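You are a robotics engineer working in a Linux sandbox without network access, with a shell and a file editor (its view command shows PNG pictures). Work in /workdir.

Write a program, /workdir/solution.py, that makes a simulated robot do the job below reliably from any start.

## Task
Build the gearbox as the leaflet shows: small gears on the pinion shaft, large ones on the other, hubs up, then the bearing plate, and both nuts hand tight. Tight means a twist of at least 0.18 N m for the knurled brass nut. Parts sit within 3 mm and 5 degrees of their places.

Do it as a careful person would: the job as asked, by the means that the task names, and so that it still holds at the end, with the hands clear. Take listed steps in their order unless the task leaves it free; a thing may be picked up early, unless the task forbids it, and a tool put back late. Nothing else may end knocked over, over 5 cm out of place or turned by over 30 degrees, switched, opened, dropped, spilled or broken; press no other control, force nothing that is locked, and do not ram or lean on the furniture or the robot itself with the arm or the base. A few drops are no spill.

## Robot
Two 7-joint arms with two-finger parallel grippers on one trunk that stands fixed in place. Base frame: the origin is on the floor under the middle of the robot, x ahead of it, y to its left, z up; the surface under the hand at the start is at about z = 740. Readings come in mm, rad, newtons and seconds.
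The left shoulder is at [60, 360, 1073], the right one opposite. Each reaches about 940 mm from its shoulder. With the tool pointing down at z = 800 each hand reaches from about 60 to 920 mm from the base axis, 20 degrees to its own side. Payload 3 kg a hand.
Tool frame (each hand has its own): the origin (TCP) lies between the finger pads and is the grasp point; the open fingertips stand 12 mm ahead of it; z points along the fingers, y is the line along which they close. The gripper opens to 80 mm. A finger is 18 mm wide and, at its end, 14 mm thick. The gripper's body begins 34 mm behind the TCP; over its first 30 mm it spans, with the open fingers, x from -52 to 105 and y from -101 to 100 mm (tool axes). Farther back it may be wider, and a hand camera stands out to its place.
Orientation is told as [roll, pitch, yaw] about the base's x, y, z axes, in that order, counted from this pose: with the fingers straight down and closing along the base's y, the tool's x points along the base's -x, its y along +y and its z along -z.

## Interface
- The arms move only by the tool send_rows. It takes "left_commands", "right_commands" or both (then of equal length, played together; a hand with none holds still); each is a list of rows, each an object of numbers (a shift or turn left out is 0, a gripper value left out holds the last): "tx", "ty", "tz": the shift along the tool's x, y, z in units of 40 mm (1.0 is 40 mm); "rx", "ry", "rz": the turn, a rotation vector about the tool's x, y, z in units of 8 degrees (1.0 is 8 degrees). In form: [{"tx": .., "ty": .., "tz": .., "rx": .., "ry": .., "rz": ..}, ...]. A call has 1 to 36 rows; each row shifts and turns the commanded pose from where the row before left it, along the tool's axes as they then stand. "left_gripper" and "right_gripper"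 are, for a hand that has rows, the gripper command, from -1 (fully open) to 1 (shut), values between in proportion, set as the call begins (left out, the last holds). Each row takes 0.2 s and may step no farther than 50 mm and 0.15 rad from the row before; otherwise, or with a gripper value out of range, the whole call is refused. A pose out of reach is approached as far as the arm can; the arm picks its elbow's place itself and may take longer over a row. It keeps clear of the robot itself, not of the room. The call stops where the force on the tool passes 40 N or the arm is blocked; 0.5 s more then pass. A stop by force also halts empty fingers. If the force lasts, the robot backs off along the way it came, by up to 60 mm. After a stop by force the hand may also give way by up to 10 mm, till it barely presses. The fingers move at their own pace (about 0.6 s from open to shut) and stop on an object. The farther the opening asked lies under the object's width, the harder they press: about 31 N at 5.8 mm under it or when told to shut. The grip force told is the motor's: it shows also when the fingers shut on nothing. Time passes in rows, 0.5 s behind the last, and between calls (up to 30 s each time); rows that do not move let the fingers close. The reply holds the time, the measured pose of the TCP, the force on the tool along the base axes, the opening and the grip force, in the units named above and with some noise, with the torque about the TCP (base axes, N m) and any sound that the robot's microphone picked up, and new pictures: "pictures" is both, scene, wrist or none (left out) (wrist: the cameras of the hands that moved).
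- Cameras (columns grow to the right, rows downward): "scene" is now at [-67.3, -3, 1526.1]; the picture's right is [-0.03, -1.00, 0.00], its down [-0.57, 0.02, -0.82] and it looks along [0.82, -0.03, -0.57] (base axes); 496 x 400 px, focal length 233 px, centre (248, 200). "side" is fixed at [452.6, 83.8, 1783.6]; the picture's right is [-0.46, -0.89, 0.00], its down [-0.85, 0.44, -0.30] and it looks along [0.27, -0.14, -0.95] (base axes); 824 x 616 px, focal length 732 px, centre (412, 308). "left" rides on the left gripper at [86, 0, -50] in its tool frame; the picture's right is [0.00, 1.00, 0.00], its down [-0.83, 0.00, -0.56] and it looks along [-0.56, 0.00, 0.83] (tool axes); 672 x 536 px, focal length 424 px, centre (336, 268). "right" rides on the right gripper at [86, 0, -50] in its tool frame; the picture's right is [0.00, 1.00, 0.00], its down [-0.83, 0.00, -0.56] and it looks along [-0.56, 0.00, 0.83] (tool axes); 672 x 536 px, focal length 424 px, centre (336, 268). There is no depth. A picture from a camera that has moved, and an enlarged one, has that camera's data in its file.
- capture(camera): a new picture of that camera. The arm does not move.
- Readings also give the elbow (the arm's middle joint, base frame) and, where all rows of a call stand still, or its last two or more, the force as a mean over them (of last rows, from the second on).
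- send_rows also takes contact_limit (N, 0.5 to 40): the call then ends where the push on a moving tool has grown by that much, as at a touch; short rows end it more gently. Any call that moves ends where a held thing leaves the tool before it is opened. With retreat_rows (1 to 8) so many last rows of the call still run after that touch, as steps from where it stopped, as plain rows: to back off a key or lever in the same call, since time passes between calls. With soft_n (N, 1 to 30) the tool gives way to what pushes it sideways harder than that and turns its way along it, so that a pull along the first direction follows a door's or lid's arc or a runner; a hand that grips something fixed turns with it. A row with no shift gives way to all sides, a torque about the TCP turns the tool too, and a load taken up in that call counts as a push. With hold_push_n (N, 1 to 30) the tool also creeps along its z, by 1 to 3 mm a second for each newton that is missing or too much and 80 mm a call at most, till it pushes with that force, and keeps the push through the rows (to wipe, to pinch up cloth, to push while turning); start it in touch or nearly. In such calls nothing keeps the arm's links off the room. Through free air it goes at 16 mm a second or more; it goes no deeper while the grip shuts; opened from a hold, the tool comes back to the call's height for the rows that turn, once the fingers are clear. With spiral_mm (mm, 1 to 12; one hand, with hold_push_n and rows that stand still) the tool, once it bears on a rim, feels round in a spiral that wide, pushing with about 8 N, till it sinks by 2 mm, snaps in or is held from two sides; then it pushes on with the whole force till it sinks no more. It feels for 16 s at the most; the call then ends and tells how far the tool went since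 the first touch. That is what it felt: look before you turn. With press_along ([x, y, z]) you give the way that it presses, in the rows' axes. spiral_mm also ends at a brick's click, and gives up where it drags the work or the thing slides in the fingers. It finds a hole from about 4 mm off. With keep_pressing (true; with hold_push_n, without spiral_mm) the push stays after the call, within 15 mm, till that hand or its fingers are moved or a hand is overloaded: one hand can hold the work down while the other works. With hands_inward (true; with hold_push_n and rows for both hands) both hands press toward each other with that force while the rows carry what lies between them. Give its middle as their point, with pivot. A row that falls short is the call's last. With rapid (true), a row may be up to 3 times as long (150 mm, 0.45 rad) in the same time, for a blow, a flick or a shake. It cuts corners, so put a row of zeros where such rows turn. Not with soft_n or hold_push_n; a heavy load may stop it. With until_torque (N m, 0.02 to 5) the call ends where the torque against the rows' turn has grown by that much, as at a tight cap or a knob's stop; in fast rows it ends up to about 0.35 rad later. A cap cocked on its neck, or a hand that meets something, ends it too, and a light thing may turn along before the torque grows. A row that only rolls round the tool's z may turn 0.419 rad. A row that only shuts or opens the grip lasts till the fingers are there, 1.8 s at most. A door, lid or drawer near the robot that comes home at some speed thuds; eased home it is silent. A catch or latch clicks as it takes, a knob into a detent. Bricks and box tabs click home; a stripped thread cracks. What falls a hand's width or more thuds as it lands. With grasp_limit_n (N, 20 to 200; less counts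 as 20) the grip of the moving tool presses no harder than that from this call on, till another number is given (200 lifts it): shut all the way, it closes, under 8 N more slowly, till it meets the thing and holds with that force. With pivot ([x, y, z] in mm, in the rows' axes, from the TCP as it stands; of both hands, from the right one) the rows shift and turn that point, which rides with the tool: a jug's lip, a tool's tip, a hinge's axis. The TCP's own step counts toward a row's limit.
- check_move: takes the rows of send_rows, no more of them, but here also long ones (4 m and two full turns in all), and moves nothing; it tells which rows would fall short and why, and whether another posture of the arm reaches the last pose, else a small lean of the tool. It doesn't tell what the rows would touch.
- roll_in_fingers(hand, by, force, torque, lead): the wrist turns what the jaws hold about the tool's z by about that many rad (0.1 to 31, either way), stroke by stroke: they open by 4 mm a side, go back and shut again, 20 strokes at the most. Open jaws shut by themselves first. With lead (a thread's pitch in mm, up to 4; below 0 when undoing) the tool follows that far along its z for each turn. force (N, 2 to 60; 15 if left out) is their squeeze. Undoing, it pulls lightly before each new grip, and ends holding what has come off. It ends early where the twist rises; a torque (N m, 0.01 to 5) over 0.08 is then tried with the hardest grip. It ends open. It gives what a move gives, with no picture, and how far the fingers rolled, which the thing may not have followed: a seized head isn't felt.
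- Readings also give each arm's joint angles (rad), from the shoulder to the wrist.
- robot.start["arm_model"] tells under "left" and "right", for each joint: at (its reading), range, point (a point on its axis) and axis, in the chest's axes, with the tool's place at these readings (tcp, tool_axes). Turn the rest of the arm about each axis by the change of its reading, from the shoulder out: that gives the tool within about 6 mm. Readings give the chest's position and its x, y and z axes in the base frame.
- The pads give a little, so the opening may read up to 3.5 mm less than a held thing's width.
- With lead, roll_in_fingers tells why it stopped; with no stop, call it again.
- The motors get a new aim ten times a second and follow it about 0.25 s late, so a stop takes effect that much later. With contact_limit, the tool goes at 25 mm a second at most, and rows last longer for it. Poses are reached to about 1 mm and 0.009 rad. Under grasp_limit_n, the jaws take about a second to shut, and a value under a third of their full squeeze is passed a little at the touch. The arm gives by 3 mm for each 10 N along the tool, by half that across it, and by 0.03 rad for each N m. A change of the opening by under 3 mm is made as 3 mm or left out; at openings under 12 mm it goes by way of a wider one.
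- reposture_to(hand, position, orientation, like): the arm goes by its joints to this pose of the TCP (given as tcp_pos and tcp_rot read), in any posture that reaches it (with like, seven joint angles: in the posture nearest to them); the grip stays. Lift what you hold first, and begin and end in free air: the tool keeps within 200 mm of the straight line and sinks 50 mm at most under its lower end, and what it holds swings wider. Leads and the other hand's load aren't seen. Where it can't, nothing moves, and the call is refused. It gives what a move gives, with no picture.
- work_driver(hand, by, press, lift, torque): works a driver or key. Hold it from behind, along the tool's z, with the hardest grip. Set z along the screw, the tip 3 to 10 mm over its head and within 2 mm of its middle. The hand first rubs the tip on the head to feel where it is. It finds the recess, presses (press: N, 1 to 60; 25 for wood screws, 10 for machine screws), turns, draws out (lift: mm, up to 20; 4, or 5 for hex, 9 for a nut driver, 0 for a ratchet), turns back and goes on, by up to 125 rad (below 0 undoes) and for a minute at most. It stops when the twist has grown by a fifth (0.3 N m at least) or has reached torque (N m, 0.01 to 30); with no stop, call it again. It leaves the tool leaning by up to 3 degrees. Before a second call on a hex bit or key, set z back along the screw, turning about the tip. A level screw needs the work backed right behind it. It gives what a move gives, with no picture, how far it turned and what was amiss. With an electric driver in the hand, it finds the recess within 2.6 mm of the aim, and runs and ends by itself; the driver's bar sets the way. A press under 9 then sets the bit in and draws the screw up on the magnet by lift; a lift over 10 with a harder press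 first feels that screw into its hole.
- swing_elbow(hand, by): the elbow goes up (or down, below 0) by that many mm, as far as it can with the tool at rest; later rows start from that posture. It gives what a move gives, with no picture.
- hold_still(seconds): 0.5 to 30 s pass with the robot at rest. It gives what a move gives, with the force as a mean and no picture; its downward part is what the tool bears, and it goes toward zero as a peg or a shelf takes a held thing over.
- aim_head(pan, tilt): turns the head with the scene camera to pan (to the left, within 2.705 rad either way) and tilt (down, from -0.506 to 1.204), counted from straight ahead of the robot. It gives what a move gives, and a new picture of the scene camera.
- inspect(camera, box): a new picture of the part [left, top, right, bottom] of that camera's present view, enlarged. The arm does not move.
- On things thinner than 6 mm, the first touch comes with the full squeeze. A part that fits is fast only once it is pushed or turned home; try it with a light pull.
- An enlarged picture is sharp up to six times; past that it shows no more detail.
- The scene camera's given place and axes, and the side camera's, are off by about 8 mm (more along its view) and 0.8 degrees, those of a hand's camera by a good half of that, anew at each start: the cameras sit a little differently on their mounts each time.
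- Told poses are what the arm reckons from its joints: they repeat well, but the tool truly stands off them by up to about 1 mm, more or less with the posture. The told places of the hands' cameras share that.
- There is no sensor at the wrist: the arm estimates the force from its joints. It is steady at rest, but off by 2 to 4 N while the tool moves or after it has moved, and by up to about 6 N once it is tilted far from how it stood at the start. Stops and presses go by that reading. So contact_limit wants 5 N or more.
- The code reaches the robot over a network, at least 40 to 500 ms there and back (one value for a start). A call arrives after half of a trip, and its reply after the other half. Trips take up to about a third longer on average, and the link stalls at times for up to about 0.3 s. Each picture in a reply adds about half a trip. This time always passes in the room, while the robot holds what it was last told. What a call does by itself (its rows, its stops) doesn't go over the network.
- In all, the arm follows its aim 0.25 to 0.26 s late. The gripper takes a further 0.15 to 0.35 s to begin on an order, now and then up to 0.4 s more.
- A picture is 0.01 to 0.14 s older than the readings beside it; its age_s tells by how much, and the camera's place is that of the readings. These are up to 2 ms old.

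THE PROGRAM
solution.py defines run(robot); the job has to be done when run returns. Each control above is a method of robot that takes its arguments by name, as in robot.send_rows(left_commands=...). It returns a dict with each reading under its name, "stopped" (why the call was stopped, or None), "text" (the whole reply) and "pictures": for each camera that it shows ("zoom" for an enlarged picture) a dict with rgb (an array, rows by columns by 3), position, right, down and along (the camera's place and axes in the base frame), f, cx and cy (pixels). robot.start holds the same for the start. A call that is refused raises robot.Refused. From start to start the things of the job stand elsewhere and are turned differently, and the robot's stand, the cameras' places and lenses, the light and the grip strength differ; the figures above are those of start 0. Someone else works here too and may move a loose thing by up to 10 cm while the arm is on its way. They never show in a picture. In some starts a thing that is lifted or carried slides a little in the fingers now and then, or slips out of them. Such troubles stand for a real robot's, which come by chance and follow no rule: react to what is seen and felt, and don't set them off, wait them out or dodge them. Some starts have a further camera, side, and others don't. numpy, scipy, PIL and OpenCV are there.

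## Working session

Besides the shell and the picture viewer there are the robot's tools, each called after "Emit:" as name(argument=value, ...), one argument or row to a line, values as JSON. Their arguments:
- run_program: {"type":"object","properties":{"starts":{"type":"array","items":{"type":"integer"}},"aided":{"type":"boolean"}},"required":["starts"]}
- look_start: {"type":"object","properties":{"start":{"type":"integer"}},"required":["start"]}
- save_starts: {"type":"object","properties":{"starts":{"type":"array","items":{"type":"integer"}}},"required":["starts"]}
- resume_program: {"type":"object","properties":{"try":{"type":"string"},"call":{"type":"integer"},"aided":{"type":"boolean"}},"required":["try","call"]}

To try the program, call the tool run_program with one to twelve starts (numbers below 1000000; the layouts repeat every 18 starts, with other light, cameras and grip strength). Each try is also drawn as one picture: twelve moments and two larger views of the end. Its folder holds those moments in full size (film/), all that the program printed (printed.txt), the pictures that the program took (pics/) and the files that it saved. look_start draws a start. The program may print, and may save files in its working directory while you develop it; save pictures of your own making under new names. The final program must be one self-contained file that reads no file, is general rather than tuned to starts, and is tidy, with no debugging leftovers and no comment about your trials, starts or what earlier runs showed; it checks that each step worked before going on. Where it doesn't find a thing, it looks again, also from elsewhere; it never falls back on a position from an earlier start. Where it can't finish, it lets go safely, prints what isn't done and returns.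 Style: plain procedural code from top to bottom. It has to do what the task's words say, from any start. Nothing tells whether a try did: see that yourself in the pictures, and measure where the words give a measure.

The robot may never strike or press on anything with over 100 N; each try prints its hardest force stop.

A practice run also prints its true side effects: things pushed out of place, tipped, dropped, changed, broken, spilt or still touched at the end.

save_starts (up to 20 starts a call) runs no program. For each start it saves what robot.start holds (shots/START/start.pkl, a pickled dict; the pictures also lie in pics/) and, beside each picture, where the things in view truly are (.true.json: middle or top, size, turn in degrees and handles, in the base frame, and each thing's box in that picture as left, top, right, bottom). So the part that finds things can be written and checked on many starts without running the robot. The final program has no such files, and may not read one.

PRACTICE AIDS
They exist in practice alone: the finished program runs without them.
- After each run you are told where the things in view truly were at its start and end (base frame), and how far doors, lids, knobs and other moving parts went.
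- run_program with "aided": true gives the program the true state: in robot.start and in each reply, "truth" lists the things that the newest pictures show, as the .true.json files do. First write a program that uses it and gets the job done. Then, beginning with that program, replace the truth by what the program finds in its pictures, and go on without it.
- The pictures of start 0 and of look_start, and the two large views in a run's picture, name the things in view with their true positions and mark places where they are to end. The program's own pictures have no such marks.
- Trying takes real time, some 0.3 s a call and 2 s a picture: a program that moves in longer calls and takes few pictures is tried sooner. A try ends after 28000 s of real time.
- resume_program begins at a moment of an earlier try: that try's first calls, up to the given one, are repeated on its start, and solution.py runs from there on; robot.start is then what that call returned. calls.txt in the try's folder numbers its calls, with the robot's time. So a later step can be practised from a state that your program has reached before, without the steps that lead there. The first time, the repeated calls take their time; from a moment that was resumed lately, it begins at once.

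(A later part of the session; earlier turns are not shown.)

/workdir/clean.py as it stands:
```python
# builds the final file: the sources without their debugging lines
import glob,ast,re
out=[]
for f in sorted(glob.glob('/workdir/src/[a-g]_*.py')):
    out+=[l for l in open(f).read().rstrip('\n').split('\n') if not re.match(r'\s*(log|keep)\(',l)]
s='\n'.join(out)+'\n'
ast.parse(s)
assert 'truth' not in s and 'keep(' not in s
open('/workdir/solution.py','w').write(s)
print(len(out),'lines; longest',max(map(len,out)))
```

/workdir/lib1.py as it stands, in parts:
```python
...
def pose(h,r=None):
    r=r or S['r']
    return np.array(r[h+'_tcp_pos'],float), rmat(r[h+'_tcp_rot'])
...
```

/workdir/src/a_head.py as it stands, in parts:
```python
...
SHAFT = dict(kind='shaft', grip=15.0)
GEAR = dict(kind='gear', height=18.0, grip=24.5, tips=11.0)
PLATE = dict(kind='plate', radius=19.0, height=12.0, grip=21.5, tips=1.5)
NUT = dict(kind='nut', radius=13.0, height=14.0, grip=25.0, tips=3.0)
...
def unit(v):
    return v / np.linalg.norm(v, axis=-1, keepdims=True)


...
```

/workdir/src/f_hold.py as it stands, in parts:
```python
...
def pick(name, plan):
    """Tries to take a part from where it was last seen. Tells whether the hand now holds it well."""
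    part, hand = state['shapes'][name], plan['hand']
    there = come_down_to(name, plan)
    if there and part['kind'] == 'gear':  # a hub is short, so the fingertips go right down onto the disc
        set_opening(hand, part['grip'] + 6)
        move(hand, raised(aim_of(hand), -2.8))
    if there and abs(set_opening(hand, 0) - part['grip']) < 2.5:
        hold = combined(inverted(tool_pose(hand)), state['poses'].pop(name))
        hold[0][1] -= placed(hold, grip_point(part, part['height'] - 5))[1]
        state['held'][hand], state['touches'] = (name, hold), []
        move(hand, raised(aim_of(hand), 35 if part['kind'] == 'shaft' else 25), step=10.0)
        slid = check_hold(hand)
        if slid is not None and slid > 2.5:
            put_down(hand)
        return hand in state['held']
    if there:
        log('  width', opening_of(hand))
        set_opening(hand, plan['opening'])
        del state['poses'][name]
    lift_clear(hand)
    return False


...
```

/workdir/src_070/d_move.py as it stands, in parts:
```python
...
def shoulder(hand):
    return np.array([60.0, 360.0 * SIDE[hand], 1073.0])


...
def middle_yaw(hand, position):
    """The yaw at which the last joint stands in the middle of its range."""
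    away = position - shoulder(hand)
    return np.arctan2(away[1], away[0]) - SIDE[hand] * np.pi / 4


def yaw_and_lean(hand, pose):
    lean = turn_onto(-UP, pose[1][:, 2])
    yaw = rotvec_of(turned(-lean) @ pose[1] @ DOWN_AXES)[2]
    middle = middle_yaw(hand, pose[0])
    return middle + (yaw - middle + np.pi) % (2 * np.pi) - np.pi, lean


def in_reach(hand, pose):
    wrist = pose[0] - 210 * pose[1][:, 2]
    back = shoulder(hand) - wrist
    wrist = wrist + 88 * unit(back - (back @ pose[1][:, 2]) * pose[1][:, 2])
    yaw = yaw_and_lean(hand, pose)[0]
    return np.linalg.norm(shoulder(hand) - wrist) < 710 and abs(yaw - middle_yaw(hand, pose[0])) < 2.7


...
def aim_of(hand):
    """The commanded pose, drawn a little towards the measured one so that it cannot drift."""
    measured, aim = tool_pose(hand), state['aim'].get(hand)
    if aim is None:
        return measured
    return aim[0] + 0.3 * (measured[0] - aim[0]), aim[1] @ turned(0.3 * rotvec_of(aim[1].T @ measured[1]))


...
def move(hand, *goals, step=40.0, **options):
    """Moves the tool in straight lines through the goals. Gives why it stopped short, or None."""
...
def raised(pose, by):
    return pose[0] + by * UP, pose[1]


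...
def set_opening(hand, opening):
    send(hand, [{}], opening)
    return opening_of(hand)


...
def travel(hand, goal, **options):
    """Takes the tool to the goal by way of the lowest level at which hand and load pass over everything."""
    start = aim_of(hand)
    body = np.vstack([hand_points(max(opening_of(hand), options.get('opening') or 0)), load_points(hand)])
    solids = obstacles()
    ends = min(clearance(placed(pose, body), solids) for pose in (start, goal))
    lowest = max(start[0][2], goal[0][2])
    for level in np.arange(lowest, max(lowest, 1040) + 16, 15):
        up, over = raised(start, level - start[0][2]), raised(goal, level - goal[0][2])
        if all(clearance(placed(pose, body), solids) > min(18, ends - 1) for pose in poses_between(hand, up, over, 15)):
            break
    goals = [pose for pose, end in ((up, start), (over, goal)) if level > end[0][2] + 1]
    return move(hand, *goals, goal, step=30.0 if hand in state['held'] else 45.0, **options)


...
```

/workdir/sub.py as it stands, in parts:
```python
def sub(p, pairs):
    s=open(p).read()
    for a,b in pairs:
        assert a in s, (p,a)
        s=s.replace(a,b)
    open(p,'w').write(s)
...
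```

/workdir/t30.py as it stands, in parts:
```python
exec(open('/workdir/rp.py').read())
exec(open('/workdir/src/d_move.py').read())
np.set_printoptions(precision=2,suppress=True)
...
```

```bash
cd /workdir; cat src/g_fit.py src/e_survey.py src/z_debug.py; cat x14.py mk.sh build.sh ev.sh
```

```text
# ---------------------------------------------------------------- fitting

TIGHT = 0.18  # N m


def seat_of(name):
    x, height = PARTS[name]['seat']
    return combined(state['housing'], flat_pose(x, 0, height))


def housing_yaw():
    return yaw_of(state['housing'])


def shaft_top(x):
    return max(TABLE + part['seat'][1] + part['height'] for part in PARTS.values()
               if part['kind'] == 'shaft' and part['seat'][0] == x)


def entry_height(part):
    """The height of the part's underside where it first meets what it goes onto or into."""
    if part['kind'] == 'shaft':
        return TABLE + BEARING_TOP
    return TABLE + STUD_TOP if part['kind'] == 'nut' else shaft_top(part['seat'][0])


def thread_on(name):
    """Lowers the held part onto its shaft or stud, or into its bearing. Tells whether it went."""
    part, seat, entry = PARTS[name], seat_of(name), entry_height(PARTS[name])
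    yaw = housing_yaw() - (np.pi / 2 if part['kind'] == 'shaft' else 0)

    def at(z):
        position = np.array([seat[0][0], seat[0][1], z])
        if part['kind'] == 'plate':
            return combined((position, seat[1]), inverted(state['held']['right'][1]))
        return tool_for('right', position, yaw)

    if carry('right', at(entry + (30 if part['kind'] == 'shaft' else 15))) in (None, np.inf):
        return False
    move('right', at(entry + 6), step=10.0)
    lowest = seat[0][2] - 3
    if part['kind'] != 'shaft':
        lowest = max(lowest, shaft_top(SPLINED) - 31 - at(0)[0][2])  # the palm stays over the shafts' tops
    enough = entry - dict(shaft=7, gear=20, plate=22, nut=5)[part['kind']]
    goal = at(lowest)
    for width in (0, 3, 5):
        if width:
            press('right', [{}] * 3, 8.0, spiral_mm=width)
            log('  spiral', underside('right'), tool_pose('right')[0], state['reply']['stopped'], state['reply']['text'][-300:])
            goal = raised(tool_pose('right'), lowest - underside('right'))
        feel_down('right', goal, 6.0 if part['kind'] == 'nut' else 8.0)
        log('inserted', name, bool(state['reply']['stopped']), underside('right'), 'seat', seat[0][2], 'entry', entry, state['reply']['right_ft_force'], truth_hold('right', name))
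        if opening_of('right') < part['grip'] - 4 or underside('right') < enough:
            return True
    move('right', raised(tool_pose('right'), entry + 15 - underside('right')), step=10.0)
    return False


def twist_nut(tool, torque):
    """Gives a nut one stroke with the hardest grip. Tells whether the twist rose to the torque."""
    move('right', tool)
    set_opening('right', 0)
    stopped = send('right', [dict(rz=0.5)] * 24, until_torque=torque)['stopped']
    log('  twist', torque, stopped and stopped[:60], state['reply']['right_finger_force'], tool_pose('right')[0], truth_now('brass'))
    state['aim']['right'] = None
    set_opening('right', 40)
    return stopped is not None


def tighten(name, over):
    """Runs down a nut that stands this far over its seat. Tells whether it came tight."""

    def tool():
        return raised((seat_of(name)[0], tool_axes(housing_yaw())), max(over, 0) + 19)  # the tips clear the plate

    if gap(tool()[0], tool_pose('right')[0]) > 6:
        travel('right', raised(tool(), 25), opening=40)
    for _ in range(10):
        feel_down('right', tool())
        state['aim']['right'] = None
        reply = command('roll_in_fingers', hand='right', by=31, force=15, torque=0.08, lead=THREAD_PITCH)
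        log('  roll', over, reply['stopped'], reply.get('fingers rolled'), tool_pose('right')[0], reply['stopped'] and truth_now('brass'))
        over -= reply['fingers rolled'] * THREAD_PITCH / (2 * np.pi)
        if (reply['stopped'] or over < -1) and twist_nut(tool(), TIGHT + 0.06):
            twist_nut(tool(), 2.5 * TIGHT)  # on to where the pads slip, or the nut has had enough
            return True
    return False


def touch_top(point):
    """Feels down onto a point with shut fingers. Gives how much higher the touch came."""
    tool = point + 12 * UP, tool_axes(0.0)
    travel('right', raised(tool, 25), opening=0)
    feel_down('right', raised(tool, -8), 10.0)
    over = tool_pose('right')[0][2] - tool[0][2]
    move('right', raised(tool, 30))
    return over


def height_over_seat(name):
    """How far over its seat the part is, or None if it is not on that place."""
    part, seat = PARTS[name], seat_of(name)
    if part['kind'] == 'shaft':
        over = touch_top(placed(seat, (0, 0, part['height'])))
        log('  top', over)
        return over if over > -4 else None
    fits = []
    for offset, yaw in (((-45, 0, 205), 0.0), ((-40, -35, 225), 0.6), ((-40, 35, 225), -0.6)):
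        view = look_from('right', seat[0] * (1, 1, 0) + TABLE * UP + offset, yaw, 0.1)
        for height in np.arange(0, entry_height(part) - seat[0][2] + 2, 3.0):
            pose, agree = fit([view], part, raised(seat, height), (0.5, 0.5, 2, 0.02, 0.02, 1e-5), spans=(1.5, 1.0))
            fits.append((agree, pose[0][2] - seat[0][2]))
        agree, over = max(fits)
        log('  seated', name, agree, over, truth_of(name))
        if agree > 0.45 and abs(over) < 2.5:
            break
        keep(view, 'seated')
    return over if agree > 0.45 else None


def rock_shaft(x):
    """Turns a shaft to and fro by its top, so that the gears on it find their way down."""
    top = placed(state['housing'], (x, 0, shaft_top(x) - TABLE + 4))
    travel('right', (top + 30 * UP, tool_axes(housing_yaw())), opening=40)
    feel_down('right', (top, tool_axes(housing_yaw())))
    set_opening('right', 0)
    for turn in (-0.5, 0.4, 0.0):
        move('right', (top, tool_axes(housing_yaw() + turn)), until_torque=0.3)
    set_opening('right', 40)


def reframe(shape, frame):
    """Reckons with the part in the right hand as this shape, whose origin lies at frame in the former one."""
    name, hold = state['held']['right']
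    state['held']['right'], state['shapes'][name] = (name, combined(hold, frame)), shape


def fit_part(name):
    """Tries to bring a part to its seat. Tells whether it sits there."""
    part, seat = PARTS[name], seat_of(name)
    fetch(name)
    taken = state['shapes'][name]
    inner = taken.get('inner', flat_pose(0, 0, 0))
    reframe(part, inner)
    went, over = thread_on(name), None
    if went:
        over = min(underside('right') - seat[0][2], 10)
        let_go('right', 12.0)
    elif 'right' in state['held']:
        reframe(taken, inverted(inner))
        put_down('right')
        return False
    elif gap(tool_pose('right')[0], seat[0]) > 50:
        return False
    elif part['kind'] != 'shaft':  # it has slipped out over its seat, and may hang there aslant
        touch_top(placed(seat, grip_point(part, entry_height(part) - seat[0][2])))
    state['poses'][name] = seat
    for _ in range(4):
        tight = part['kind'] != 'nut' or over is not None and tighten(name, over)
        lift_clear('right')
        over = height_over_seat(name)
        if over is None:
            del state['poses'][name]
            return False
        if tight and abs(over) < 2.5:
            return True
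        if part['kind'] == 'gear':
            rock_shaft(part['seat'][0])
        elif part['kind'] == 'plate':
            touch_top(placed(seat, grip_point(part, part['height'] + over)))
    raise RuntimeError(f'the {name} does not go home')


def hands_clear():
    for hand in list(state['held']):
        put_down(hand)
    for hand in SIDE:
        park(hand)


def run(robot):
    state.clear()
    state.update(
        robot=robot,
        reply=robot.start,  # the newest readings
        aim={},  # each hand's commanded pose
        held={},  # what a hand holds: the part's name and its pose in the tool
        poses={},  # where each part was last seen or put
        shapes=dict(PARTS),  # each part's shape as it now lies
        stood={},  # where each shaft was found standing
        fitted=[],
        leaflet=[],  # points round the leaflet
        touches=[],  # points where the fingers met something unforeseen
        mount={hand: np.zeros(6) for hand in SIDE},  # by how much each hand's camera is off its told pose
        gains={hand: np.ones(3) for hand in SIDE})  # each camera's white balance
    try:
        learn_bench()
        log('poses', {name: pose[0] for name, pose in state['poses'].items()})
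        for name in PARTS:
            if not any(fit_part(name) for _ in range(6)):
                raise RuntimeError(f'the {name} could not be fitted')
            state['fitted'].append(name)
    except (RuntimeError, robot.Refused) as why:
        log('FAILED', why, truth_all())
        print(f'Stopped, as {why}. Not fitted:', ', '.join(name for name in PARTS if name not in state['fitted']))
    try:
        hands_clear()
    except (RuntimeError, robot.Refused) as why:
        print(f'The hands are not clear, as {why}.')

# ---------------------------------------------------------------- getting to know the bench

def find_housing():
    for x, y, pitch in ((640, -30, 0.0), (590, -30, -0.1), (680, -150, 0.0), (660, 90, 0.0), (720, -50, 0.0)):
        view = look_from('right', (x, y, 1040), pitch=pitch)
        pose = spot_housing(view)
        if pose is not None:
            state['housing'] = pose
            return
    raise RuntimeError('the housing is not to be found')


def adjust_mount(views):
    """Fits the camera's mount and the housing's place to the bearings' seal rings in all views."""
    hand, drift = views[0]['hand'], np.zeros(9)
    freedom = 4, 4, 9, 0.008, 0.008, 0.008, *((10, 10, 0.1) if hand == 'right' else (1, 1, 0.005))
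    housing = state['housing']
    for span in (None, None, 1.5, 1.0):
        slopes, misses = [], []
        for view in views:
            camera = camera_of(view)
            guess = housing
            if span is None:
                box = housing[0][0] - 90, housing[0][0] + 90, housing[0][1] - 90, housing[0][1] + 90
                poses = [flat_pose(x, y, TABLE, yaw) for x, y, yaw in seal_pairs(view, box, TABLE + BEARING_TOP)]
                guess = min(poses, key=lambda pose: gap(pose[0], housing[0]), default=housing)
            points, planes, miss = seen_edges(view, HOUSING, guess, span or 2.0)
            moved = placed(housing, placed(inverted(guess), points))
            misses.append(miss + ((moved - points) * planes).sum(axis=1))
            slopes.append(np.hstack([-planes @ camera[1], -np.cross(moved - camera[0], planes) @ camera[1],
                                     planes[:, :2], np.cross(moved - housing[0], planes)[:, 2:]]))
        slopes, misses = np.vstack(slopes), np.concatenate(misses)
        change = robust_step(slopes, misses, freedom, drift, (span or 8.0) / 4)
        drift += change
        state['mount'][hand] = drift[:6].copy()
        housing = housing[0] + (change[6], change[7], 0), turned(UP * change[8]) @ housing[1]
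    return housing, (abs(np.nan_to_num(misses + slopes @ change, nan=9.0)) < 0.4).mean()


def calibrate(hand):
    """Looks at the bearings from several sides to learn how the hand's camera sits and what it takes for grey."""
    seats = placed(state['housing'], (PINION / 2, 0, 0))
    inward = unit((shoulder(hand) - seats) * (1, 1, 0))
    middle = seats + (0 if hand == 'right' else 55) * inward
    views = [look_from(hand, middle + offset, yaw) for offset, yaw in (
        ((-60, 40, 290), 0.0), ((-60, -50 if hand == 'right' else 0, 290), 0.0), ((-10, 0, 190), 0.9 * SIDE[hand]),
        ((-10, 0, 190), -0.3 * SIDE[hand]), ((-10, 0, 190), -1.3 * SIDE[hand]))]
    housing, agree = adjust_mount(views)
    log('calibrate', hand, state['mount'][hand], housing[0], agree)
    if agree < 0.6:
        raise RuntimeError(f'the {hand} camera does not show the bearings plainly')
    if hand == 'right':
        state['housing'] = housing
    steel = placed(housing, np.vstack([circle(40) * 17 + (x, 0, BEARING_TOP) for x in (SPLINED, PINION)]))
    corner = np.array(views[0]['rgb'].shape[1::-1]) - 1
    pixels = [project(view, steel).round().astype(int).clip(0, corner) for view in views]
    grey = np.median(np.vstack([view['rgb'][p[:, 1], p[:, 0]] for view, p in zip(views, pixels)]), axis=0)
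    state['gains'][hand] = grey.mean() / grey
    for view in views[:2]:
        develop(view)
    return views[:2]


def loose_parts():
    return [name for name in PARTS if name not in state['fitted'] and all(name != n for n, _ in state['held'].values())]


def forget_round(point, distance):
    """Forgets where the loose parts near a point lie, so that they are looked for anew."""
    for name in loose_parts():
        standing = state['shapes'][name]['kind'] == 'shaft'
        if name in state['poses'] and not standing and gap(state['poses'][name][0], point) < distance:
            del state['poses'][name]


def note_parts(view, sought=None):
    """Brings the places of the loose parts that a view shows up to date."""
    poses, free = state['poses'], loose_parts()
    for name, shape, pose in spot_loose_parts(view, sought):
        if name == 'nut':
            nuts = [nut for nut in free if PARTS[nut]['kind'] == 'nut']
            name = min(nuts, key=lambda nut: gap(poses[nut][0], pose[0]) if nut in poses else 15, default=None)
        if name in free:
            forget_round(pose[0], 20)
            poses[name], state['shapes'][name] = pose, shape
            free.remove(name)


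# Stances (position, yaw, pitch) from which the bench is looked over.
SURVEY = {
    'right': [((600, -290, 1040), 0.0, -0.1), ((560, -60, 1000), 0.0, -0.1)],
    'left': [((590, 290, 1040), 0.0, -0.1), ((790, 210, 1000), -1.2, 0.0), ((770, 250, 1000), 0.0, 0.0)],
}
WIDER_SURVEY = {
    'right': [((620, -420, 980), 0.0, -0.3), ((780, -400, 980), 0.0, -0.1), ((780, -290, 980), 1.2, -0.1),
              ((560, -200, 960), 0.0, -0.3), ((640, -150, 980), 1.2, -0.1), ((760, -100, 1000), 0.0, -0.1)],
    'left': [((580, 100, 960), 0.0, -0.3), ((640, 400, 980), 0.0, -0.3), ((780, 380, 980), 0.0, -0.1),
             ((660, 120, 980), -1.2, -0.1), ((780, 120, 980), 0.0, 0.0)],
}


def foot_height(spot):
    """How high a shaft's foot stands at the spot: in a socket of the block, on the block or on the bench."""
    x, y, _ = abs(placed(inverted(state['block']), spot))
    if np.hypot(x - BLOCK_PITCH / 2, y) < 6:
        return IN_BLOCK
    return TABLE + 24 if x < 55 and y < 20 else TABLE


def find_splined(views, pinion):
    """Finds the splined shaft in the block beside the pinion shaft or, if the block is known, anywhere near."""
    part = PARTS['splined shaft']
    if 'block' in state and foot_height(pinion) == IN_BLOCK:
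        socket = placed(state['block'], (-BLOCK_PITCH / 2, 0, IN_BLOCK - TABLE))
        return (standing_shaft(views, part, spots_around(socket, 0, 4))
                or standing_shaft(views, part, spots_around(pinion, 20, 170, 1.0), least=0.4))
    splined = standing_shaft(views, part, spots_around(pinion, BLOCK_PITCH - 3, BLOCK_PITCH + 3))
    if splined is not None:
        middle, along = (pinion + splined[0]) / 2, pinion - splined[0]
        state['block'] = flat_pose(middle[0], middle[1], TABLE, np.arctan2(along[1], along[0]))
    return splined


def find_shafts(views):
    """Finds the standing shafts, from two near views of each patch of red that may be the pinion's band."""
    red_gear = state['poses'].get('large red gear')
    for band in [band for view in views if view['hand'] == 'right' for band in spot_red_bands(view)]:
        if red_gear is not None and gap(band, red_gear[0]) < 55:
            continue
        sides = [look_from('right', band + (-70, y, 200), yaw, 0.1) for y, yaw in ((-130, 0.55), (20, -0.35))]
        found = {'pinion shaft': standing_shaft(sides, PARTS['pinion shaft'], spots_around(band, 0, 14))}
        if found['pinion shaft'] and 'splined shaft' not in state['fitted']:
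            found['splined shaft'] = find_splined(sides, found['pinion shaft'][0])
        if all(found.values()):
            for name, (foot, _) in found.items():
                state['poses'][name] = flat_pose(foot[0], foot[1], foot_height(foot))
                state['stood'][name], state['shapes'][name] = state['poses'][name][0], PARTS[name]
            state['block views'] = sides
            return


def learn_bench():
    find_housing()
    views = []
    for hand in ('right', 'left'):
        views += calibrate(hand)
        for stance in SURVEY[hand]:
            views.append(look_from(hand, *stance))
            note_parts(views[-1])
    state['leaflet'] = spot_leaflet(views)
    find_shafts(views)


# ---- debugging aids (development only)
import pickle as _pk
_f = open('log.txt', 'w')
_j = open('joints.txt', 'w')
_n = [0]
def _fmt(a):
    if isinstance(a, np.ndarray): return '[' + ' '.join(_fmt(v) for v in a) + ']'
    if isinstance(a, (float, np.floating)): return f'{a:.1f}' if abs(a) > 20 else f'{a:.2f}' if abs(a) > 1 else f'{a:.3f}'
    if isinstance(a, (tuple, list)): return '(' + ' '.join(_fmt(v) for v in a) + ')'
    if isinstance(a, dict): return '{' + ', '.join(f'{k}: {_fmt(v)}' for k, v in a.items()) + '}'
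    return str(a)
def log(*a):
    print(f"{state['reply'].get('time_s', 0):.0f} #{_n[0]}", *map(_fmt, a), file=_f, flush=True)
_command = command
def command(control, **arguments):
    _n[0] += 1
    reply = _command(control, **arguments)
    print(_n[0], control, *[_fmt(np.array(reply[h + k])) for h in ('right', 'left') for k in ('_tcp_pos', '_tcp_rot', '_joint angles', '_elbow')], reply.get('stopped'), file=_j, flush=True)
    if reply.get('stopped') and 'contact_limit' not in arguments: log('   STOP', control, reply['stopped'][:150], [reply[h + '_tcp_pos'] for h in SIDE])
    for l in reply['text'].split('\n'):
        if 'sound' in l.lower() or 'heard' in l.lower(): log('   SOUND', l[:150])
    return reply
def truth_of(name):
    key = name.replace(' gear', '').replace('first ', '').replace('second ', '')
    return [(t['centre'], t['yaw'], t['tilt']) for t in state['reply'].get('truth') or [] if key in t['name']]
def truth_all():
    try:
        _n[0] += 1
        r = state['robot'].capture(camera='scene')
    except Exception: return None
    return [(t['name'][:14], t['centre'], t['tilt']) for t in r.get('truth') or []]
def truth_hold(hand, name):
    T = [(placed(inverted(tool_pose(hand)), c), t) for c, y, t in truth_of(name)]
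    return ('TRUE', [(c, t) for c, t in T if np.linalg.norm(c) < 90])
def keep(view, tag, when=True):
    if not when: return
    d = {k: v for k, v in view.items() if k != 'maps'}
    d['rgb'] = cv2.imencode('.png', view['rgb'])[1]
    d.update(mount=dict(state['mount']), gains=dict(state['gains']), housing=state.get('housing'), held=dict(state['held']), poses=dict(state['poses']), truth=state['reply'].get('truth'), fitted=list(state['fitted']), block=state.get('block'), leaflet=state['leaflet'], shapes=dict(state['shapes']), sockets=dict(state['stood']))
    _pk.dump(d, open(f'v{_n[0]:04d}_{tag}.pkl', 'wb'))
def truth_now(key):
    try:
        _n[0] += 1
        r = state['robot'].capture(camera='right')
    except Exception: return None
    return [(t['centre'], t['yaw']) for t in r.get('truth') or [] if key in t['name'] and t['centre'][2] > 800]

# test: shafts are taken too high (as after a slide) without the program knowing; then gears as usual
_rng = np.random.default_rng()
_cd = come_down_to
_seen = {}
def come_down_to(name, plan):
    ok = _cd(name, plan)
    _seen[name] = _seen.get(name, 0) + 1
    return ok
_ch = check_hold
_calls = {}
def check_hold(hand):
    name, hold = state['held'][hand]
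    _calls[name] = _calls.get(name, 0) + 1
    if 'shaft' in name and _calls[name] == _WHEN[name]:
        up = _UP[name]
        state['held'][hand] = name, (hold[0] + up * hold[1][:, 2], hold[1]); log('FAKE', name, up)
    return _ch(hand)
_UP = {n: _rng.uniform(5, 21) for n in ('splined shaft', 'pinion shaft')}
_WHEN = {n: int(_rng.integers(1, 3)) for n in _UP}
_gp = grasp_pose
def grasp_pose(part, pose, axes, opening, aside=0.0):
    p = _gp(part, pose, axes, opening, aside)
    name = [n for n in _UP if part is PARTS[n]]
    return raised(p, _UP[name[0]]) if name and not _calls.get(name[0]) else p
_fit_part = fit_part
def fit_part(name):
    if name == 'large green gear': raise RuntimeError('the test is over')
    return _fit_part(name)
#!/bin/sh
# build the library plus a test file that defines its own run()
cd /workdir && cat src/[a-g]_*.py src/z_debug.py $1 > solution.py
cd /workdir && cat src/[a-g]_*.py src/z_debug.py > solution.py && python -c "import ast;ast.parse(open('solution.py').read())" && wc -l solution.py
#!/bin/sh
# notable events of a run
for f in runs/$1*/log.txt; do echo "== $f"; grep -E "STOP|LOST|FAILED|again|spiral|drag|width|search|SOUND|upset|turn over|stand up" $f | grep -v "torque asked" | cut -c1-${2:-170} | sed 's/; the commanded pose is now the measured one//; s/send_rows stopped in//' | head -${3:-14}; done
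```

```bash
cd /workdir; ls runs | tail -20; for d in runs/073_start44*; do cat $d/log.txt | cut -c1-220; done; tail -12 runs/073_start44*/joints.txt | cut -c1-200
```

```text
070_start138
070_start139
070_start140
070_start141
070_start142
070_start143
070_start144
070_start145
071_start142
071_start145
072_start1
072_start20
072_start39
072_start58
072_start77
072_start96
073_start142
073_start145
073_start25
073_start44
24 #13 calibrate right [0.691 1.82 -8.43 0.003 -0.003 0.000] [760.1 -94.1 740.0] 1.000
60 #28 calibrate left [-0.994 -5.21 -5.11 0.002 0.010 0.000] [760.1 -93.1 740.0] 1.000
88 #39 poses {small yellow gear: [622.9 -344.9 740.0], large blue gear: [725.2 -377.0 740.0], large red gear: [621.8 -242.3 740.0], large green gear: [735.4 -237.8 740.0], second nut: [686.8 15.22 740.0], small green gea
88 #39 come down right splined shaft [835.4 -313.7 858.3] (0.045 [0.000 -0.000 0.000]) room 22.3 (33.0 0)
102 #46 FAKE splined shaft 5.27
103 #47   slide 5.50 0.275
103 #47   hold splined shaft [-0.326 -0.229 110.4] (TRUE (([-0.095 -0.154 49.2] 0)))
103 #47 put down splined shaft [835.4 -313.7 748.0] 0.000
106 #49   slide 0.000 0.259
106 #49   hold splined shaft [-0.326 -0.229 110.4] (TRUE (([-0.048 -0.300 48.9] 0)))
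112 #52 come down right splined shaft [835.4 -313.7 853.0] (0.045 [0.000 -0.000 0.000]) room 19.28 (33.0 0)
127 #60   slide 0.500 0.241
127 #60   hold splined shaft [-0.539 0.000 105.1] (TRUE (([0.196 0.109 43.6] 0)))
133 #62   slide 0.500 0.287
133 #62   hold splined shaft [-0.539 0.000 105.1] (TRUE (([-0.012 -0.200 43.9] 0)))
137 #64 inserted splined shaft False 770.9 seat 771.0 entry 788.0 (-2.70 -1.50 4.90) (TRUE (([0.188 -0.100 44.0] 0)))
147 #69   top 0.000
147 #69 come down right pinion shaft [841.5 -244.1 860.6] (0.033 [0.000 -0.000 0.000]) room 30.0 (33.0 0)
161 #77   slide 0.000 0.454
161 #77   hold pinion shaft [-0.655 0.214 113.1] (TRUE (([-0.473 0.106 57.6] 0)))
164 #78 FAKE pinion shaft 17.61
165 #79   slide 16.50 0.458
165 #79   hold pinion shaft [-0.620 0.179 112.0] (TRUE (([-0.697 -0.121 57.1] 1)))
165 #80 FAILED the pinion shaft met something on its way ((pinion shaft (841.0 -244.0 969.0) 1) (splined shaft (760.0 -94.0 832.0) 0) (large red mark (622.0 -242.0 749.0) 0) (large yellow m (706.0 182.0 749.0) 0) (small 
165 #80 put down pinion shaft [841.5 -244.1 748.0] 0.000
170 #82   slide 0.500 0.449
170 #82   hold pinion shaft [-0.620 0.179 112.0] (TRUE (([-0.411 -0.601 56.8] 0)))
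75 send_rows [841.1 -243.7 861.1] [-0.002 0.002 0.030] [0.138 1.08 0.019 0.906 -0.019 1.16 0.126] [374.0 -315.0 1149.0] [480.0 400.1 1000.3] [-0.002 0.002 -0.002] [-0.136 -0.281 0.040 2.57 0.017 0.850
76 send_rows [840.6 -244.0 895.7] [-0.002 0.003 0.030] [0.138 1.03 0.019 0.904 -0.017 1.21 0.126] [369.9 -315.1 1164.2] [480.1 400.1 1000.3] [-0.002 0.002 -0.002] [-0.136 -0.281 0.040 2.57 0.017 0.850
77 send_rows [840.7 -244.0 895.6] [-0.002 0.003 0.030] [0.138 1.03 0.019 0.904 -0.017 1.21 0.126] [371.2 -315.1 1163.8] [480.0 400.1 1000.3] [-0.002 0.002 -0.002] [-0.136 -0.281 0.040 2.57 0.017 0.850
78 send_rows [840.1 -243.9 1025.8] [-0.002 0.002 0.030] [0.145 1.13 0.016 0.403 -0.016 1.61 0.120] [377.1 -313.0 1135.1] [480.1 400.1 1000.3] [-0.002 0.002 -0.002] [-0.136 -0.281 0.040 2.57 0.017 0.85
79 send_rows [840.3 -243.9 1026.1] [0.000 0.000 0.030] [0.143 1.13 0.016 0.403 -0.016 1.61 0.122] [377.1 -313.0 1135.1] [480.0 400.1 1000.3] [-0.002 0.002 -0.002] [-0.136 -0.281 0.042 2.57 0.017 0.850
81 send_rows [840.8 -244.4 904.7] [0.000 0.002 0.005] [0.141 1.02 0.012 0.904 -0.012 1.22 0.147] [369.0 -315.2 1168.1] [480.1 400.1 1000.3] [-0.002 0.002 -0.002] [-0.136 -0.281 0.040 2.57 0.017 0.850 
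82 send_rows [840.7 -244.4 904.8] [0.000 0.002 0.005] [0.141 1.02 0.012 0.904 -0.012 1.22 0.147] [369.0 -315.2 1168.1] [480.0 400.1 1000.3] [-0.002 0.002 -0.002] [-0.136 -0.281 0.040 2.57 0.017 0.850 
83 send_rows [840.0 -244.7 861.3] [0.000 0.000 0.005] [0.141 1.07 0.012 0.927 -0.012 1.15 0.147] [373.9 -315.1 1151.9] [480.1 400.1 1000.3] [-0.002 0.002 -0.002] [-0.136 -0.281 0.040 2.57 0.017 0.850 
84 send_rows [840.0 -244.7 861.5] [0.000 0.000 0.005] [0.141 1.07 0.012 0.925 -0.012 1.15 0.147] [373.9 -315.1 1151.9] [480.0 400.1 1000.3] [-0.002 0.002 -0.002] [-0.136 -0.281 0.040 2.57 0.017 0.850 
85 send_rows [840.1 -244.8 921.5] [0.000 0.002 0.005] [0.141 1.000 0.012 0.899 -0.012 1.24 0.147] [366.9 -315.1 1174.0] [480.1 400.1 1000.3] [-0.002 0.002 -0.002] [-0.136 -0.281 0.040 2.57 0.017 0.850
86 send_rows [839.9 -244.6 922.0] [0.000 0.002 0.005] [0.141 1.000 0.012 0.897 -0.010 1.25 0.147] [366.9 -315.1 1174.0] [480.0 400.1 1000.3] [-0.002 0.002 -0.002] [-0.136 -0.281 0.040 2.57 0.017 0.850
87 send_rows [478.7 -400.1 1000.8] [0.002 -0.004 0.006] [-0.016 -0.290 -0.080 2.58 -0.028 0.845 -0.079] [48.2 -366.0 1399.0] [480.3 400.1 1000.0] [-0.003 0.002 -0.002] [-0.136 -0.281 0.040 2.57 0.019 
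```

```bash
cd /workdir; ls runs/070_start142*; cat runs/070_start142*/printed.txt; tail -60 runs/070_start142*/calls.txt | cut -c1-160 | head -5; grep -c . runs/070_start142*/calls.txt
```

```text
calls.txt
film
film.png
pics
printed.txt
solution.py
Stopped, as the large red gear is not to be found. Not fitted: large red gear, large yellow gear, small yellow gear, large green gear, small green gear, large blue gear, small blue gear, bearing plate, first nut, second nut
78 134.3 s send_rows
79 135.2 s send_rows
80 138.7 s send_rows
81 139.6 s send_rows
82 143.0 s send_rows
137
```

```bash
cd /workdir; cat > e1.py <<'EOF'
from sub import *
sub('src/f_hold.py', [("""    if there and part['kind'] == 'gear':  # a hub is short, so the fingertips go right down onto the disc
        set_opening(hand, part['grip'] + 6)
        move(hand, raised(aim_of(hand), -2.8))
""", "")])
sub('src/a_head.py', [("grip=24.5, tips=11.0)", "grip=24.5, tips=10.5)"), ("grip=21.5, tips=1.5)", "grip=21.5, tips=2.5)")])
sub('src/d_move.py', [('''def in_reach(hand, pose):
    wrist = pose[0] - 210 * pose[1][:, 2]
    back = shoulder(hand) - wrist
    wrist = wrist + 88 * unit(back - (back @ pose[1][:, 2]) * pose[1][:, 2])
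    yaw = yaw_and_lean(hand, pose)[0]
    return np.linalg.norm(shoulder(hand) - wrist) < 710 and abs(yaw - middle_yaw(hand, pose[0])) < 2.7
''', '''def stretch(hand, pose):
    """How far from the shoulder the wrist is when the tool has the pose."""
    back = shoulder(hand) - (pose[0] - 210 * pose[1][:, 2])
    return np.linalg.norm(back - 88 * unit(back - (back @ pose[1][:, 2]) * pose[1][:, 2]))


def in_reach(hand, pose):
    return stretch(hand, pose) < 710 and abs(yaw_and_lean(hand, pose)[0] - middle_yaw(hand, pose[0])) < 2.7


def drawn_in(hand, pose):
    """The pose, shifted level towards the shoulder by as much as the arm falls short of it."""
    return pose[0] + max(stretch(hand, pose) - 712, 0) * unit((shoulder(hand) - pose[0]) * (1, 1, 0)), pose[1]
'''),
("""        up, over = raised(start, level - start[0][2]), raised(goal, level - goal[0][2])
""", """        up, over = (drawn_in(hand, raised(end, level - end[0][2])) for end in (start, goal))
""")])
EOF
python e1.py; sed -n 20,40p src/d_move.py; grep -n "tips" src/a_head.py; grep -h LOST runs/*/log.txt | wc -l
```

```text
def turn_onto(a, b):
    """The least turn, as a rotation vector, that takes direction a to direction b."""
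    axis = np.cross(a, b)
    return axis * np.arctan2(np.linalg.norm(axis), a @ b) / max(np.linalg.norm(axis), 1e-9)


def tool_axes(yaw, pitch=0.0, roll=0.0):
    """Fingers down and turned by yaw; pitch then tips them away from the camera's side, roll sideways."""
    return turned(UP * yaw) @ turned((0, -pitch, 0)) @ turned((roll, 0, 0)) @ DOWN_AXES


def middle_yaw(hand, position):
    """The yaw at which the last joint stands in the middle of its range."""
    away = position - shoulder(hand)
    return np.arctan2(away[1], away[0]) - SIDE[hand] * np.pi / 4


def yaw_and_lean(hand, pose):
    lean = turn_onto(-UP, pose[1][:, 2])
27:# grip: the width where a part is held. tips: how high over its underside the fingertips then are.
29:GEAR = dict(kind='gear', height=18.0, grip=24.5, tips=10.5)
30:PLATE = dict(kind='plate', radius=19.0, height=12.0, grip=21.5, tips=2.5)
31:NUT = dict(kind='nut', radius=13.0, height=14.0, grip=25.0, tips=3.0)
59:        return dict(part, kind='upturned gear', grip=2 * part['radius'] - 1, tips=6.0, blur=0.5)
29
```

```bash
cd /workdir; grep LOST runs/*/log.txt | cut -c1-150; sh mk.sh x14.py
```

```text
runs/014_start2/log.txt:820 #315 LOST second nut [630.1 110.2 770.3] ((knurled brass  (632.0 109.0 747.0) 0) (knurled brass  (760.0 -148.0 881.0) 0))
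runs/014_start3/log.txt:133 #83 LOST large red gear [616.1 -287.7 846.6] ((large red mark (617.0 -286.0 749.0) 0))
runs/014_start3/log.txt:392 #236 LOST small blue gear [571.2 208.2 788.1] ((large blue mar (760.0 -94.0 854.0) 0) (small blue mar (571.0 208.0 749.0) 
runs/015_start1/log.txt:238 #113 LOST large yellow gear [610.2 99.1 787.2] ((large yellow m (610.0 99.0 749.0) 0) (small yellow m (629.0 -318.0 749.0)
runs/015_start1/log.txt:297 #142 LOST small yellow gear [628.4 -318.9 871.8] ((large yellow m (760.0 -94.0 818.0) 0) (small yellow m (637.0 -327.0 749
runs/015_start1/log.txt:355 #171 LOST large green gear [779.0 -244.8 875.6] ((large green ma (776.0 -242.0 749.0) 0) (small green ma (581.0 186.0 749.
runs/015_start11/log.txt:418 #227 LOST bearing plate [589.4 -77.1 782.3] ((bearing plate (590.0 -82.0 746.0) 0))
runs/015_start11/log.txt:683 #282 LOST second nut [867.9 151.2 781.7] ((knurled brass  (760.0 -148.0 881.0) 0) (knurled brass  (868.0 150.0 747.0) 0))
runs/015_start11/log.txt:700 #293 LOST second nut [867.2 150.6 783.8] ((knurled brass  (760.0 -148.0 881.0) 0) (knurled brass  (869.0 149.0 747.0) 0))
runs/015_start11/log.txt:750 #320 LOST second nut [640.4 128.8 879.9] ((knurled brass  (760.0 -148.0 881.0) 0) (knurled brass  (626.0 79.0 747.0) 180)
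runs/017_start12/log.txt:298 #147 LOST large green gear [760.4 -94.1 929.1] ((large green ma (670.0 -195.0 749.0) 180) (small green ma (645.0 173.0 74
runs/017_start16/log.txt:456 #223 LOST small blue gear [579.6 189.1 786.9] ((large blue mar (760.0 -94.0 854.0) 0) (small blue mar (580.0 190.0 749.0)
runs/017_start24/log.txt:319 #184 LOST large blue gear [728.6 -348.2 912.6] ((large blue mar (731.0 -349.0 749.0) 0) (small blue mar (592.0 286.0 749.
runs/017_start24/log.txt:365 #212 LOST small blue gear [592.0 285.9 787.6] ((large blue mar (760.0 -94.0 854.0) 0) (small blue mar (592.0 284.0 749.0)
runs/020_start24/log.txt:317 #185 LOST large blue gear [728.5 -347.3 883.4] ((large blue mar (729.0 -345.0 749.0) 0) (small blue mar (592.0 286.0 749.
runs/022_start3/log.txt:666 #353 LOST large green gear [713.0 -126.0 930.1] ((large green ma (593.0 -143.0 749.0) 178) (small green ma (594.0 200.0 74
runs/022_start3/log.txt:721 #379 LOST large green gear [569.9 -220.1 789.6] ((large green ma (442.0 -712.0 9.00) 0) (small green ma (594.0 200.0 749.0
runs/031_start112/log.txt:127 #67 LOST pinion shaft [868.2 -232.1 967.8] ((pinion shaft (789.0 -265.0 752.0) 95) (splined shaft (760.0 -94.0 832.0) 0)
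runs/052_start112/log.txt:164 #82 LOST large red gear [603.4 -246.3 788.5] ((large red mark (603.0 -245.0 749.0) 0))
runs/052_start112/log.txt:497 #250 LOST bearing plate [605.6 -0.500 922.0] ((bearing plate (594.0 0.000 746.0) 0))
runs/057_start11/log.txt:272 #138 LOST pinion shaft [750.8 -45.6 901.5] ((pinion shaft (760.0 -46.0 827.0) 0) (splined shaft (760.0 -94.0 832.0) 0) (s
runs/059_start2/log.txt:389 #194 LOST large blue gear [725.0 -370.4 931.4] ((large blue mar (724.0 -375.0 749.0) 0) (small blue mar (750.0 320.0 749.0
runs/062_start128/log.txt:434 #239 LOST bearing plate [591.7 -5.80 862.8] ((bearing plate (582.0 -6.00 746.0) 0))
runs/063_start128/log.txt:610 #58 LOST first nut [626.7 104.1 784.2] ((knurled brass  (632.0 93.0 747.0) 0) (knurled brass  (757.0 246.0 747.0) 0))
runs/065_start1/log.txt:130 #62 LOST first nut [605.5 -50.8 779.6] ((knurled brass  (606.0 -50.0 747.0) 0) (knurled brass  (773.0 150.0 747.0) 0))
runs/065_start1/log.txt:475 #201 LOST bearing plate [602.5 38.9 781.5] ((bearing plate (604.0 38.0 746.0) 0))
runs/066_start11/log.txt:532 #275 LOST bearing plate [627.2 -100.6 781.4] ((bearing plate (629.0 -107.0 746.0) 0))
runs/068_start3/log.txt:109 #65 LOST small yellow gear [613.6 -311.8 788.7] ((large yellow m (728.0 180.0 749.0) 0) (small yellow m (616.0 -361.0 749.
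runs/073_start145/log.txt:250 #139 LOST small yellow gear [689.3 -192.4 932.9] ((large yellow m (760.0 -94.0 818.0) 0) (small yellow m (677.0 -222.0 7
```

Emit:
run_program(
  starts=[44,44,145],
)

```text
start 44: the program ran to its end; ended at 325 s after 152 calls; force stops 0; side effects: none; picture: runs/074_start44/film.png
truly, at the start (base frame, mm): pinion shaft middle [841.0, -244.0, 804.0], turned -95.0 degrees; splined shaft middle [835.0, -314.0, 809.0], turned -95.0 degrees; large red marked gear middle [622.0, -242.0, 749.0], turned -53.0 degrees; large yellow marked gear middle [706.0, 182.0, 749.0], turned -89.0 degrees; small yellow marked gear middle [623.0, -345.0, 749.0], turned 112.0 degrees; large green marked gear middle [735.0, -238.0, 749.0], turned -161.0 degrees; small green marked gear middle [602.0, 210.0, 749.0], turned 136.0 degrees; large blue marked gear middle [725.0, -377.0, 749.0], turned -157.0 degrees; small blue marked gear middle [716.0, 302.0, 749.0], turned 157.0 degrees; bearing plate middle [573.0, -37.0, 746.0], turned -81.0 degrees; knurled brass nut middle [688.0, 13.0, 747.0], turned 21.0 degrees; knurled brass nut middle [778.0, 220.0, 747.0], turned -13.0 degrees; shaft block middle [838.0, -279.0, 752.0], turned -95.0 degrees
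truly, at the end (base frame, mm): pinion shaft middle [760.0, -46.0, 827.0], turned -100.0 degrees; splined shaft middle [760.0, -94.0, 832.0], turned -92.0 degrees; large red marked gear middle [760.0, -94.0, 800.0], turned -14.0 degrees; large yellow marked gear middle [760.0, -94.0, 818.0], turned -32.0 degrees; small yellow marked gear middle [760.0, -46.0, 818.0], turned 165.0 degrees; large green marked gear middle [735.0, -238.0, 749.0], turned -161.0 degrees; small green marked gear middle [602.0, 210.0, 749.0], turned 136.0 degrees; large blue marked gear middle [725.0, -377.0, 749.0], turned -157.0 degrees; small blue marked gear middle [716.0, 302.0, 749.0], turned 157.0 degrees; bearing plate middle [573.0, -37.0, 746.0], turned -81.0 degrees; knurled brass nut middle [688.0, 13.0, 747.0], turned 21.0 degrees; knurled brass nut middle [778.0, 220.0, 747.0], turned -13.0 degrees
Stopped, as the test is over. Not fitted: large green gear, small green gear, large blue gear, small blue gear, bearing plate, first nut, second nut

start 145: the program ran to its end; ended at 262 s after 139 calls; force stops 0; side effects: none; picture: runs/074_start145/film.png
truly, at the start (base frame, mm): pinion shaft middle [887.0, -235.0, 804.0], turned -87.0 degrees; splined shaft middle [890.0, -305.0, 809.0], turned -87.0 degrees; large red marked gear middle [609.0, -213.0, 749.0], turned -58.0 degrees; large yellow marked gear middle [698.0, 169.0, 749.0], turned -106.0 degrees; small yellow marked gear middle [629.0, -318.0, 749.0], turned 63.0 degrees; large green marked gear middle [780.0, -245.0, 749.0], turned -171.0 degrees; small green marked gear middle [581.0, 186.0, 749.0], turned 140.0 degrees; large blue marked gear middle [786.0, -346.0, 749.0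], turned -142.0 degrees; small blue marked gear middle [714.0, 327.0, 749.0], turned 152.0 degrees; bearing plate middle [644.0, -37.0, 746.0], turned -98.0 degrees; knurled brass nut middle [580.0, -33.0, 747.0], turned 10.0 degrees; knurled brass nut middle [773.0, 150.0, 747.0], turned 13.0 degrees
truly, at the end (base frame, mm): pinion shaft middle [760.0, -46.0, 827.0], turned -89.0 degrees; splined shaft middle [760.0, -94.0, 832.0], turned -77.0 degrees; large red marked gear middle [760.0, -94.0, 800.0], turned -18.0 degrees; large yellow marked gear middle [760.0, -94.0, 818.0], turned -55.0 degrees; small yellow marked gear middle [760.0, -46.0, 818.0], turned 124.0 degrees; large green marked gear middle [780.0, -245.0, 749.0], turned -171.0 degrees; small green marked gear middle [581.0, 186.0, 749.0], turned 140.0 degrees; large blue marked gear middle [786.0, -346.0, 749.0], turned -142.0 degrees; small blue marked gear middle [714.0, 327.0, 749.0], turned 152.0 degrees; bearing plate middle [644.0, -37.0, 746.0], turned -98.0 degrees; knurled brass nut middle [580.0, -33.0, 747.0], turned 10.0 degrees; knurled brass nut middle [773.0, 150.0, 747.0], turned 13.0 degrees
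Stopped, as the test is over. Not fitted: large green gear, small green gear, large blue gear, small blue gear, bearing plate, first nut, second nut
```

```bash
cd /workdir; grep -hE "FAKE|slide|put down|inserted|STOP|LOST|FAILED|touch" runs/074_*/log.txt | cut -c1-140; awk '{print $1,$3,$4,$5}' runs/074_start44/joints.txt | sed -n 72,90p | tr '\n' ';'
```

```text
88 #47   slide 0.000 0.360
92 #48 FAKE splined shaft 8.39
94 #49   slide 8.50 0.337
97 #51 inserted splined shaft False 770.9 seat 771.0 entry 788.0 (-0.900 -1.60 3.20) (TRUE ())
119 #64   slide -1.000 0.624
123 #65 FAKE pinion shaft 6.94
124 #66   slide 6.50 0.635
128 #68 inserted pinion shaft False 771.6 seat 771.0 entry 788.0 (-1.70 -1.30 2.50) (TRUE ())
159 #85 inserted large red gear False 838.4 seat 791.0 entry 893.0 (-1.30 -0.800 -3.10) (TRUE ())
184 #98 put down large yellow gear [610.0 100.0 740.0] -0.475
219 #116 inserted large yellow gear False 841.0 seat 809.0 entry 893.0 (0.800 0.500 -2.90) (TRUE ())
250 #132 inserted small yellow gear False 838.2 seat 809.0 entry 883.0 (-1.30 0.500 -0.900) (TRUE ())
256 #137 FAILED the test is over ()
100 #46 FAKE splined shaft 20.6
101 #47   slide 20.00 0.295
101 #47 put down splined shaft [835.4 -313.5 748.0] 0.000
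104 #49   slide -0.500 0.297
125 #60   slide -1.000 0.265
131 #62   slide -1.000 0.234
135 #64 inserted splined shaft False 770.9 seat 771.0 entry 788.0 (-1.10 -0.800 3.40) (TRUE ())
160 #77   slide -0.500 0.459
164 #78 FAKE pinion shaft 12.25
166 #79   slide 12.00 0.491
170 #81 inserted pinion shaft False 770.9 seat 771.0 entry 788.0 (-1.70 -0.700 4.50) (TRUE ())
206 #98 inserted large red gear False 837.9 seat 791.0 entry 893.0 (-1.000 0.100 -2.90) (TRUE ())
234 #111 put down large yellow gear [620.0 120.0 740.0] -0.453
275 #129 inserted large yellow gear False 840.2 seat 809.0 entry 893.0 (-1.000 0.600 -0.100) (TRUE ())
311 #145 inserted small yellow gear False 838.0 seat 809.0 entry 883.0 (-1.30 0.000 -0.600) (TRUE ())
319 #150 FAILED the test is over ()
72 [840.7 -243.7 895.8];73 [840.8 -243.7 896.0];74 [841.0 -243.6 854.4];75 [841.1 -243.5 854.9];76 [840.7 -243.6 889.2];77 [840.9 -243.5 889.5];78 [759.2 -45.7 925.5];79 [759.5 -45.8 924.5];80 [759.7 -45.7 900.7];81 [760.0 -45.7 877.6];82 [759.9 -45.8 877.7];83 [759.8 -45.8 937.1];84 [759.9 -45.6 919.6];85 [761.0 -45.3 895.3];86 [758.8 -46.7 925.0];87 [621.5 -243.3 833.6];88 [621.5 -243.4 833.3];89 [621.9 -242.0 784.5];90 [621.9 -242.0 784.5];
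```

```bash
cd /workdir; python clean.py; wc -l solution.py; awk 'length>120' solution.py | wc -l; grep -nE "log\(|keep\(|truth" solution.py; python -m pyflakes solution.py 2>&1 | head; cp solution.py cand_075.py; rm -rf src_075; cp -r src src_075
```

```text
1655 lines; longest 120
1655 solution.py
0
131:    log = np.log(smooth * state['gains'][view['hand']] + 12).astype(np.float32)
python3.13: No module named pyflakes
```

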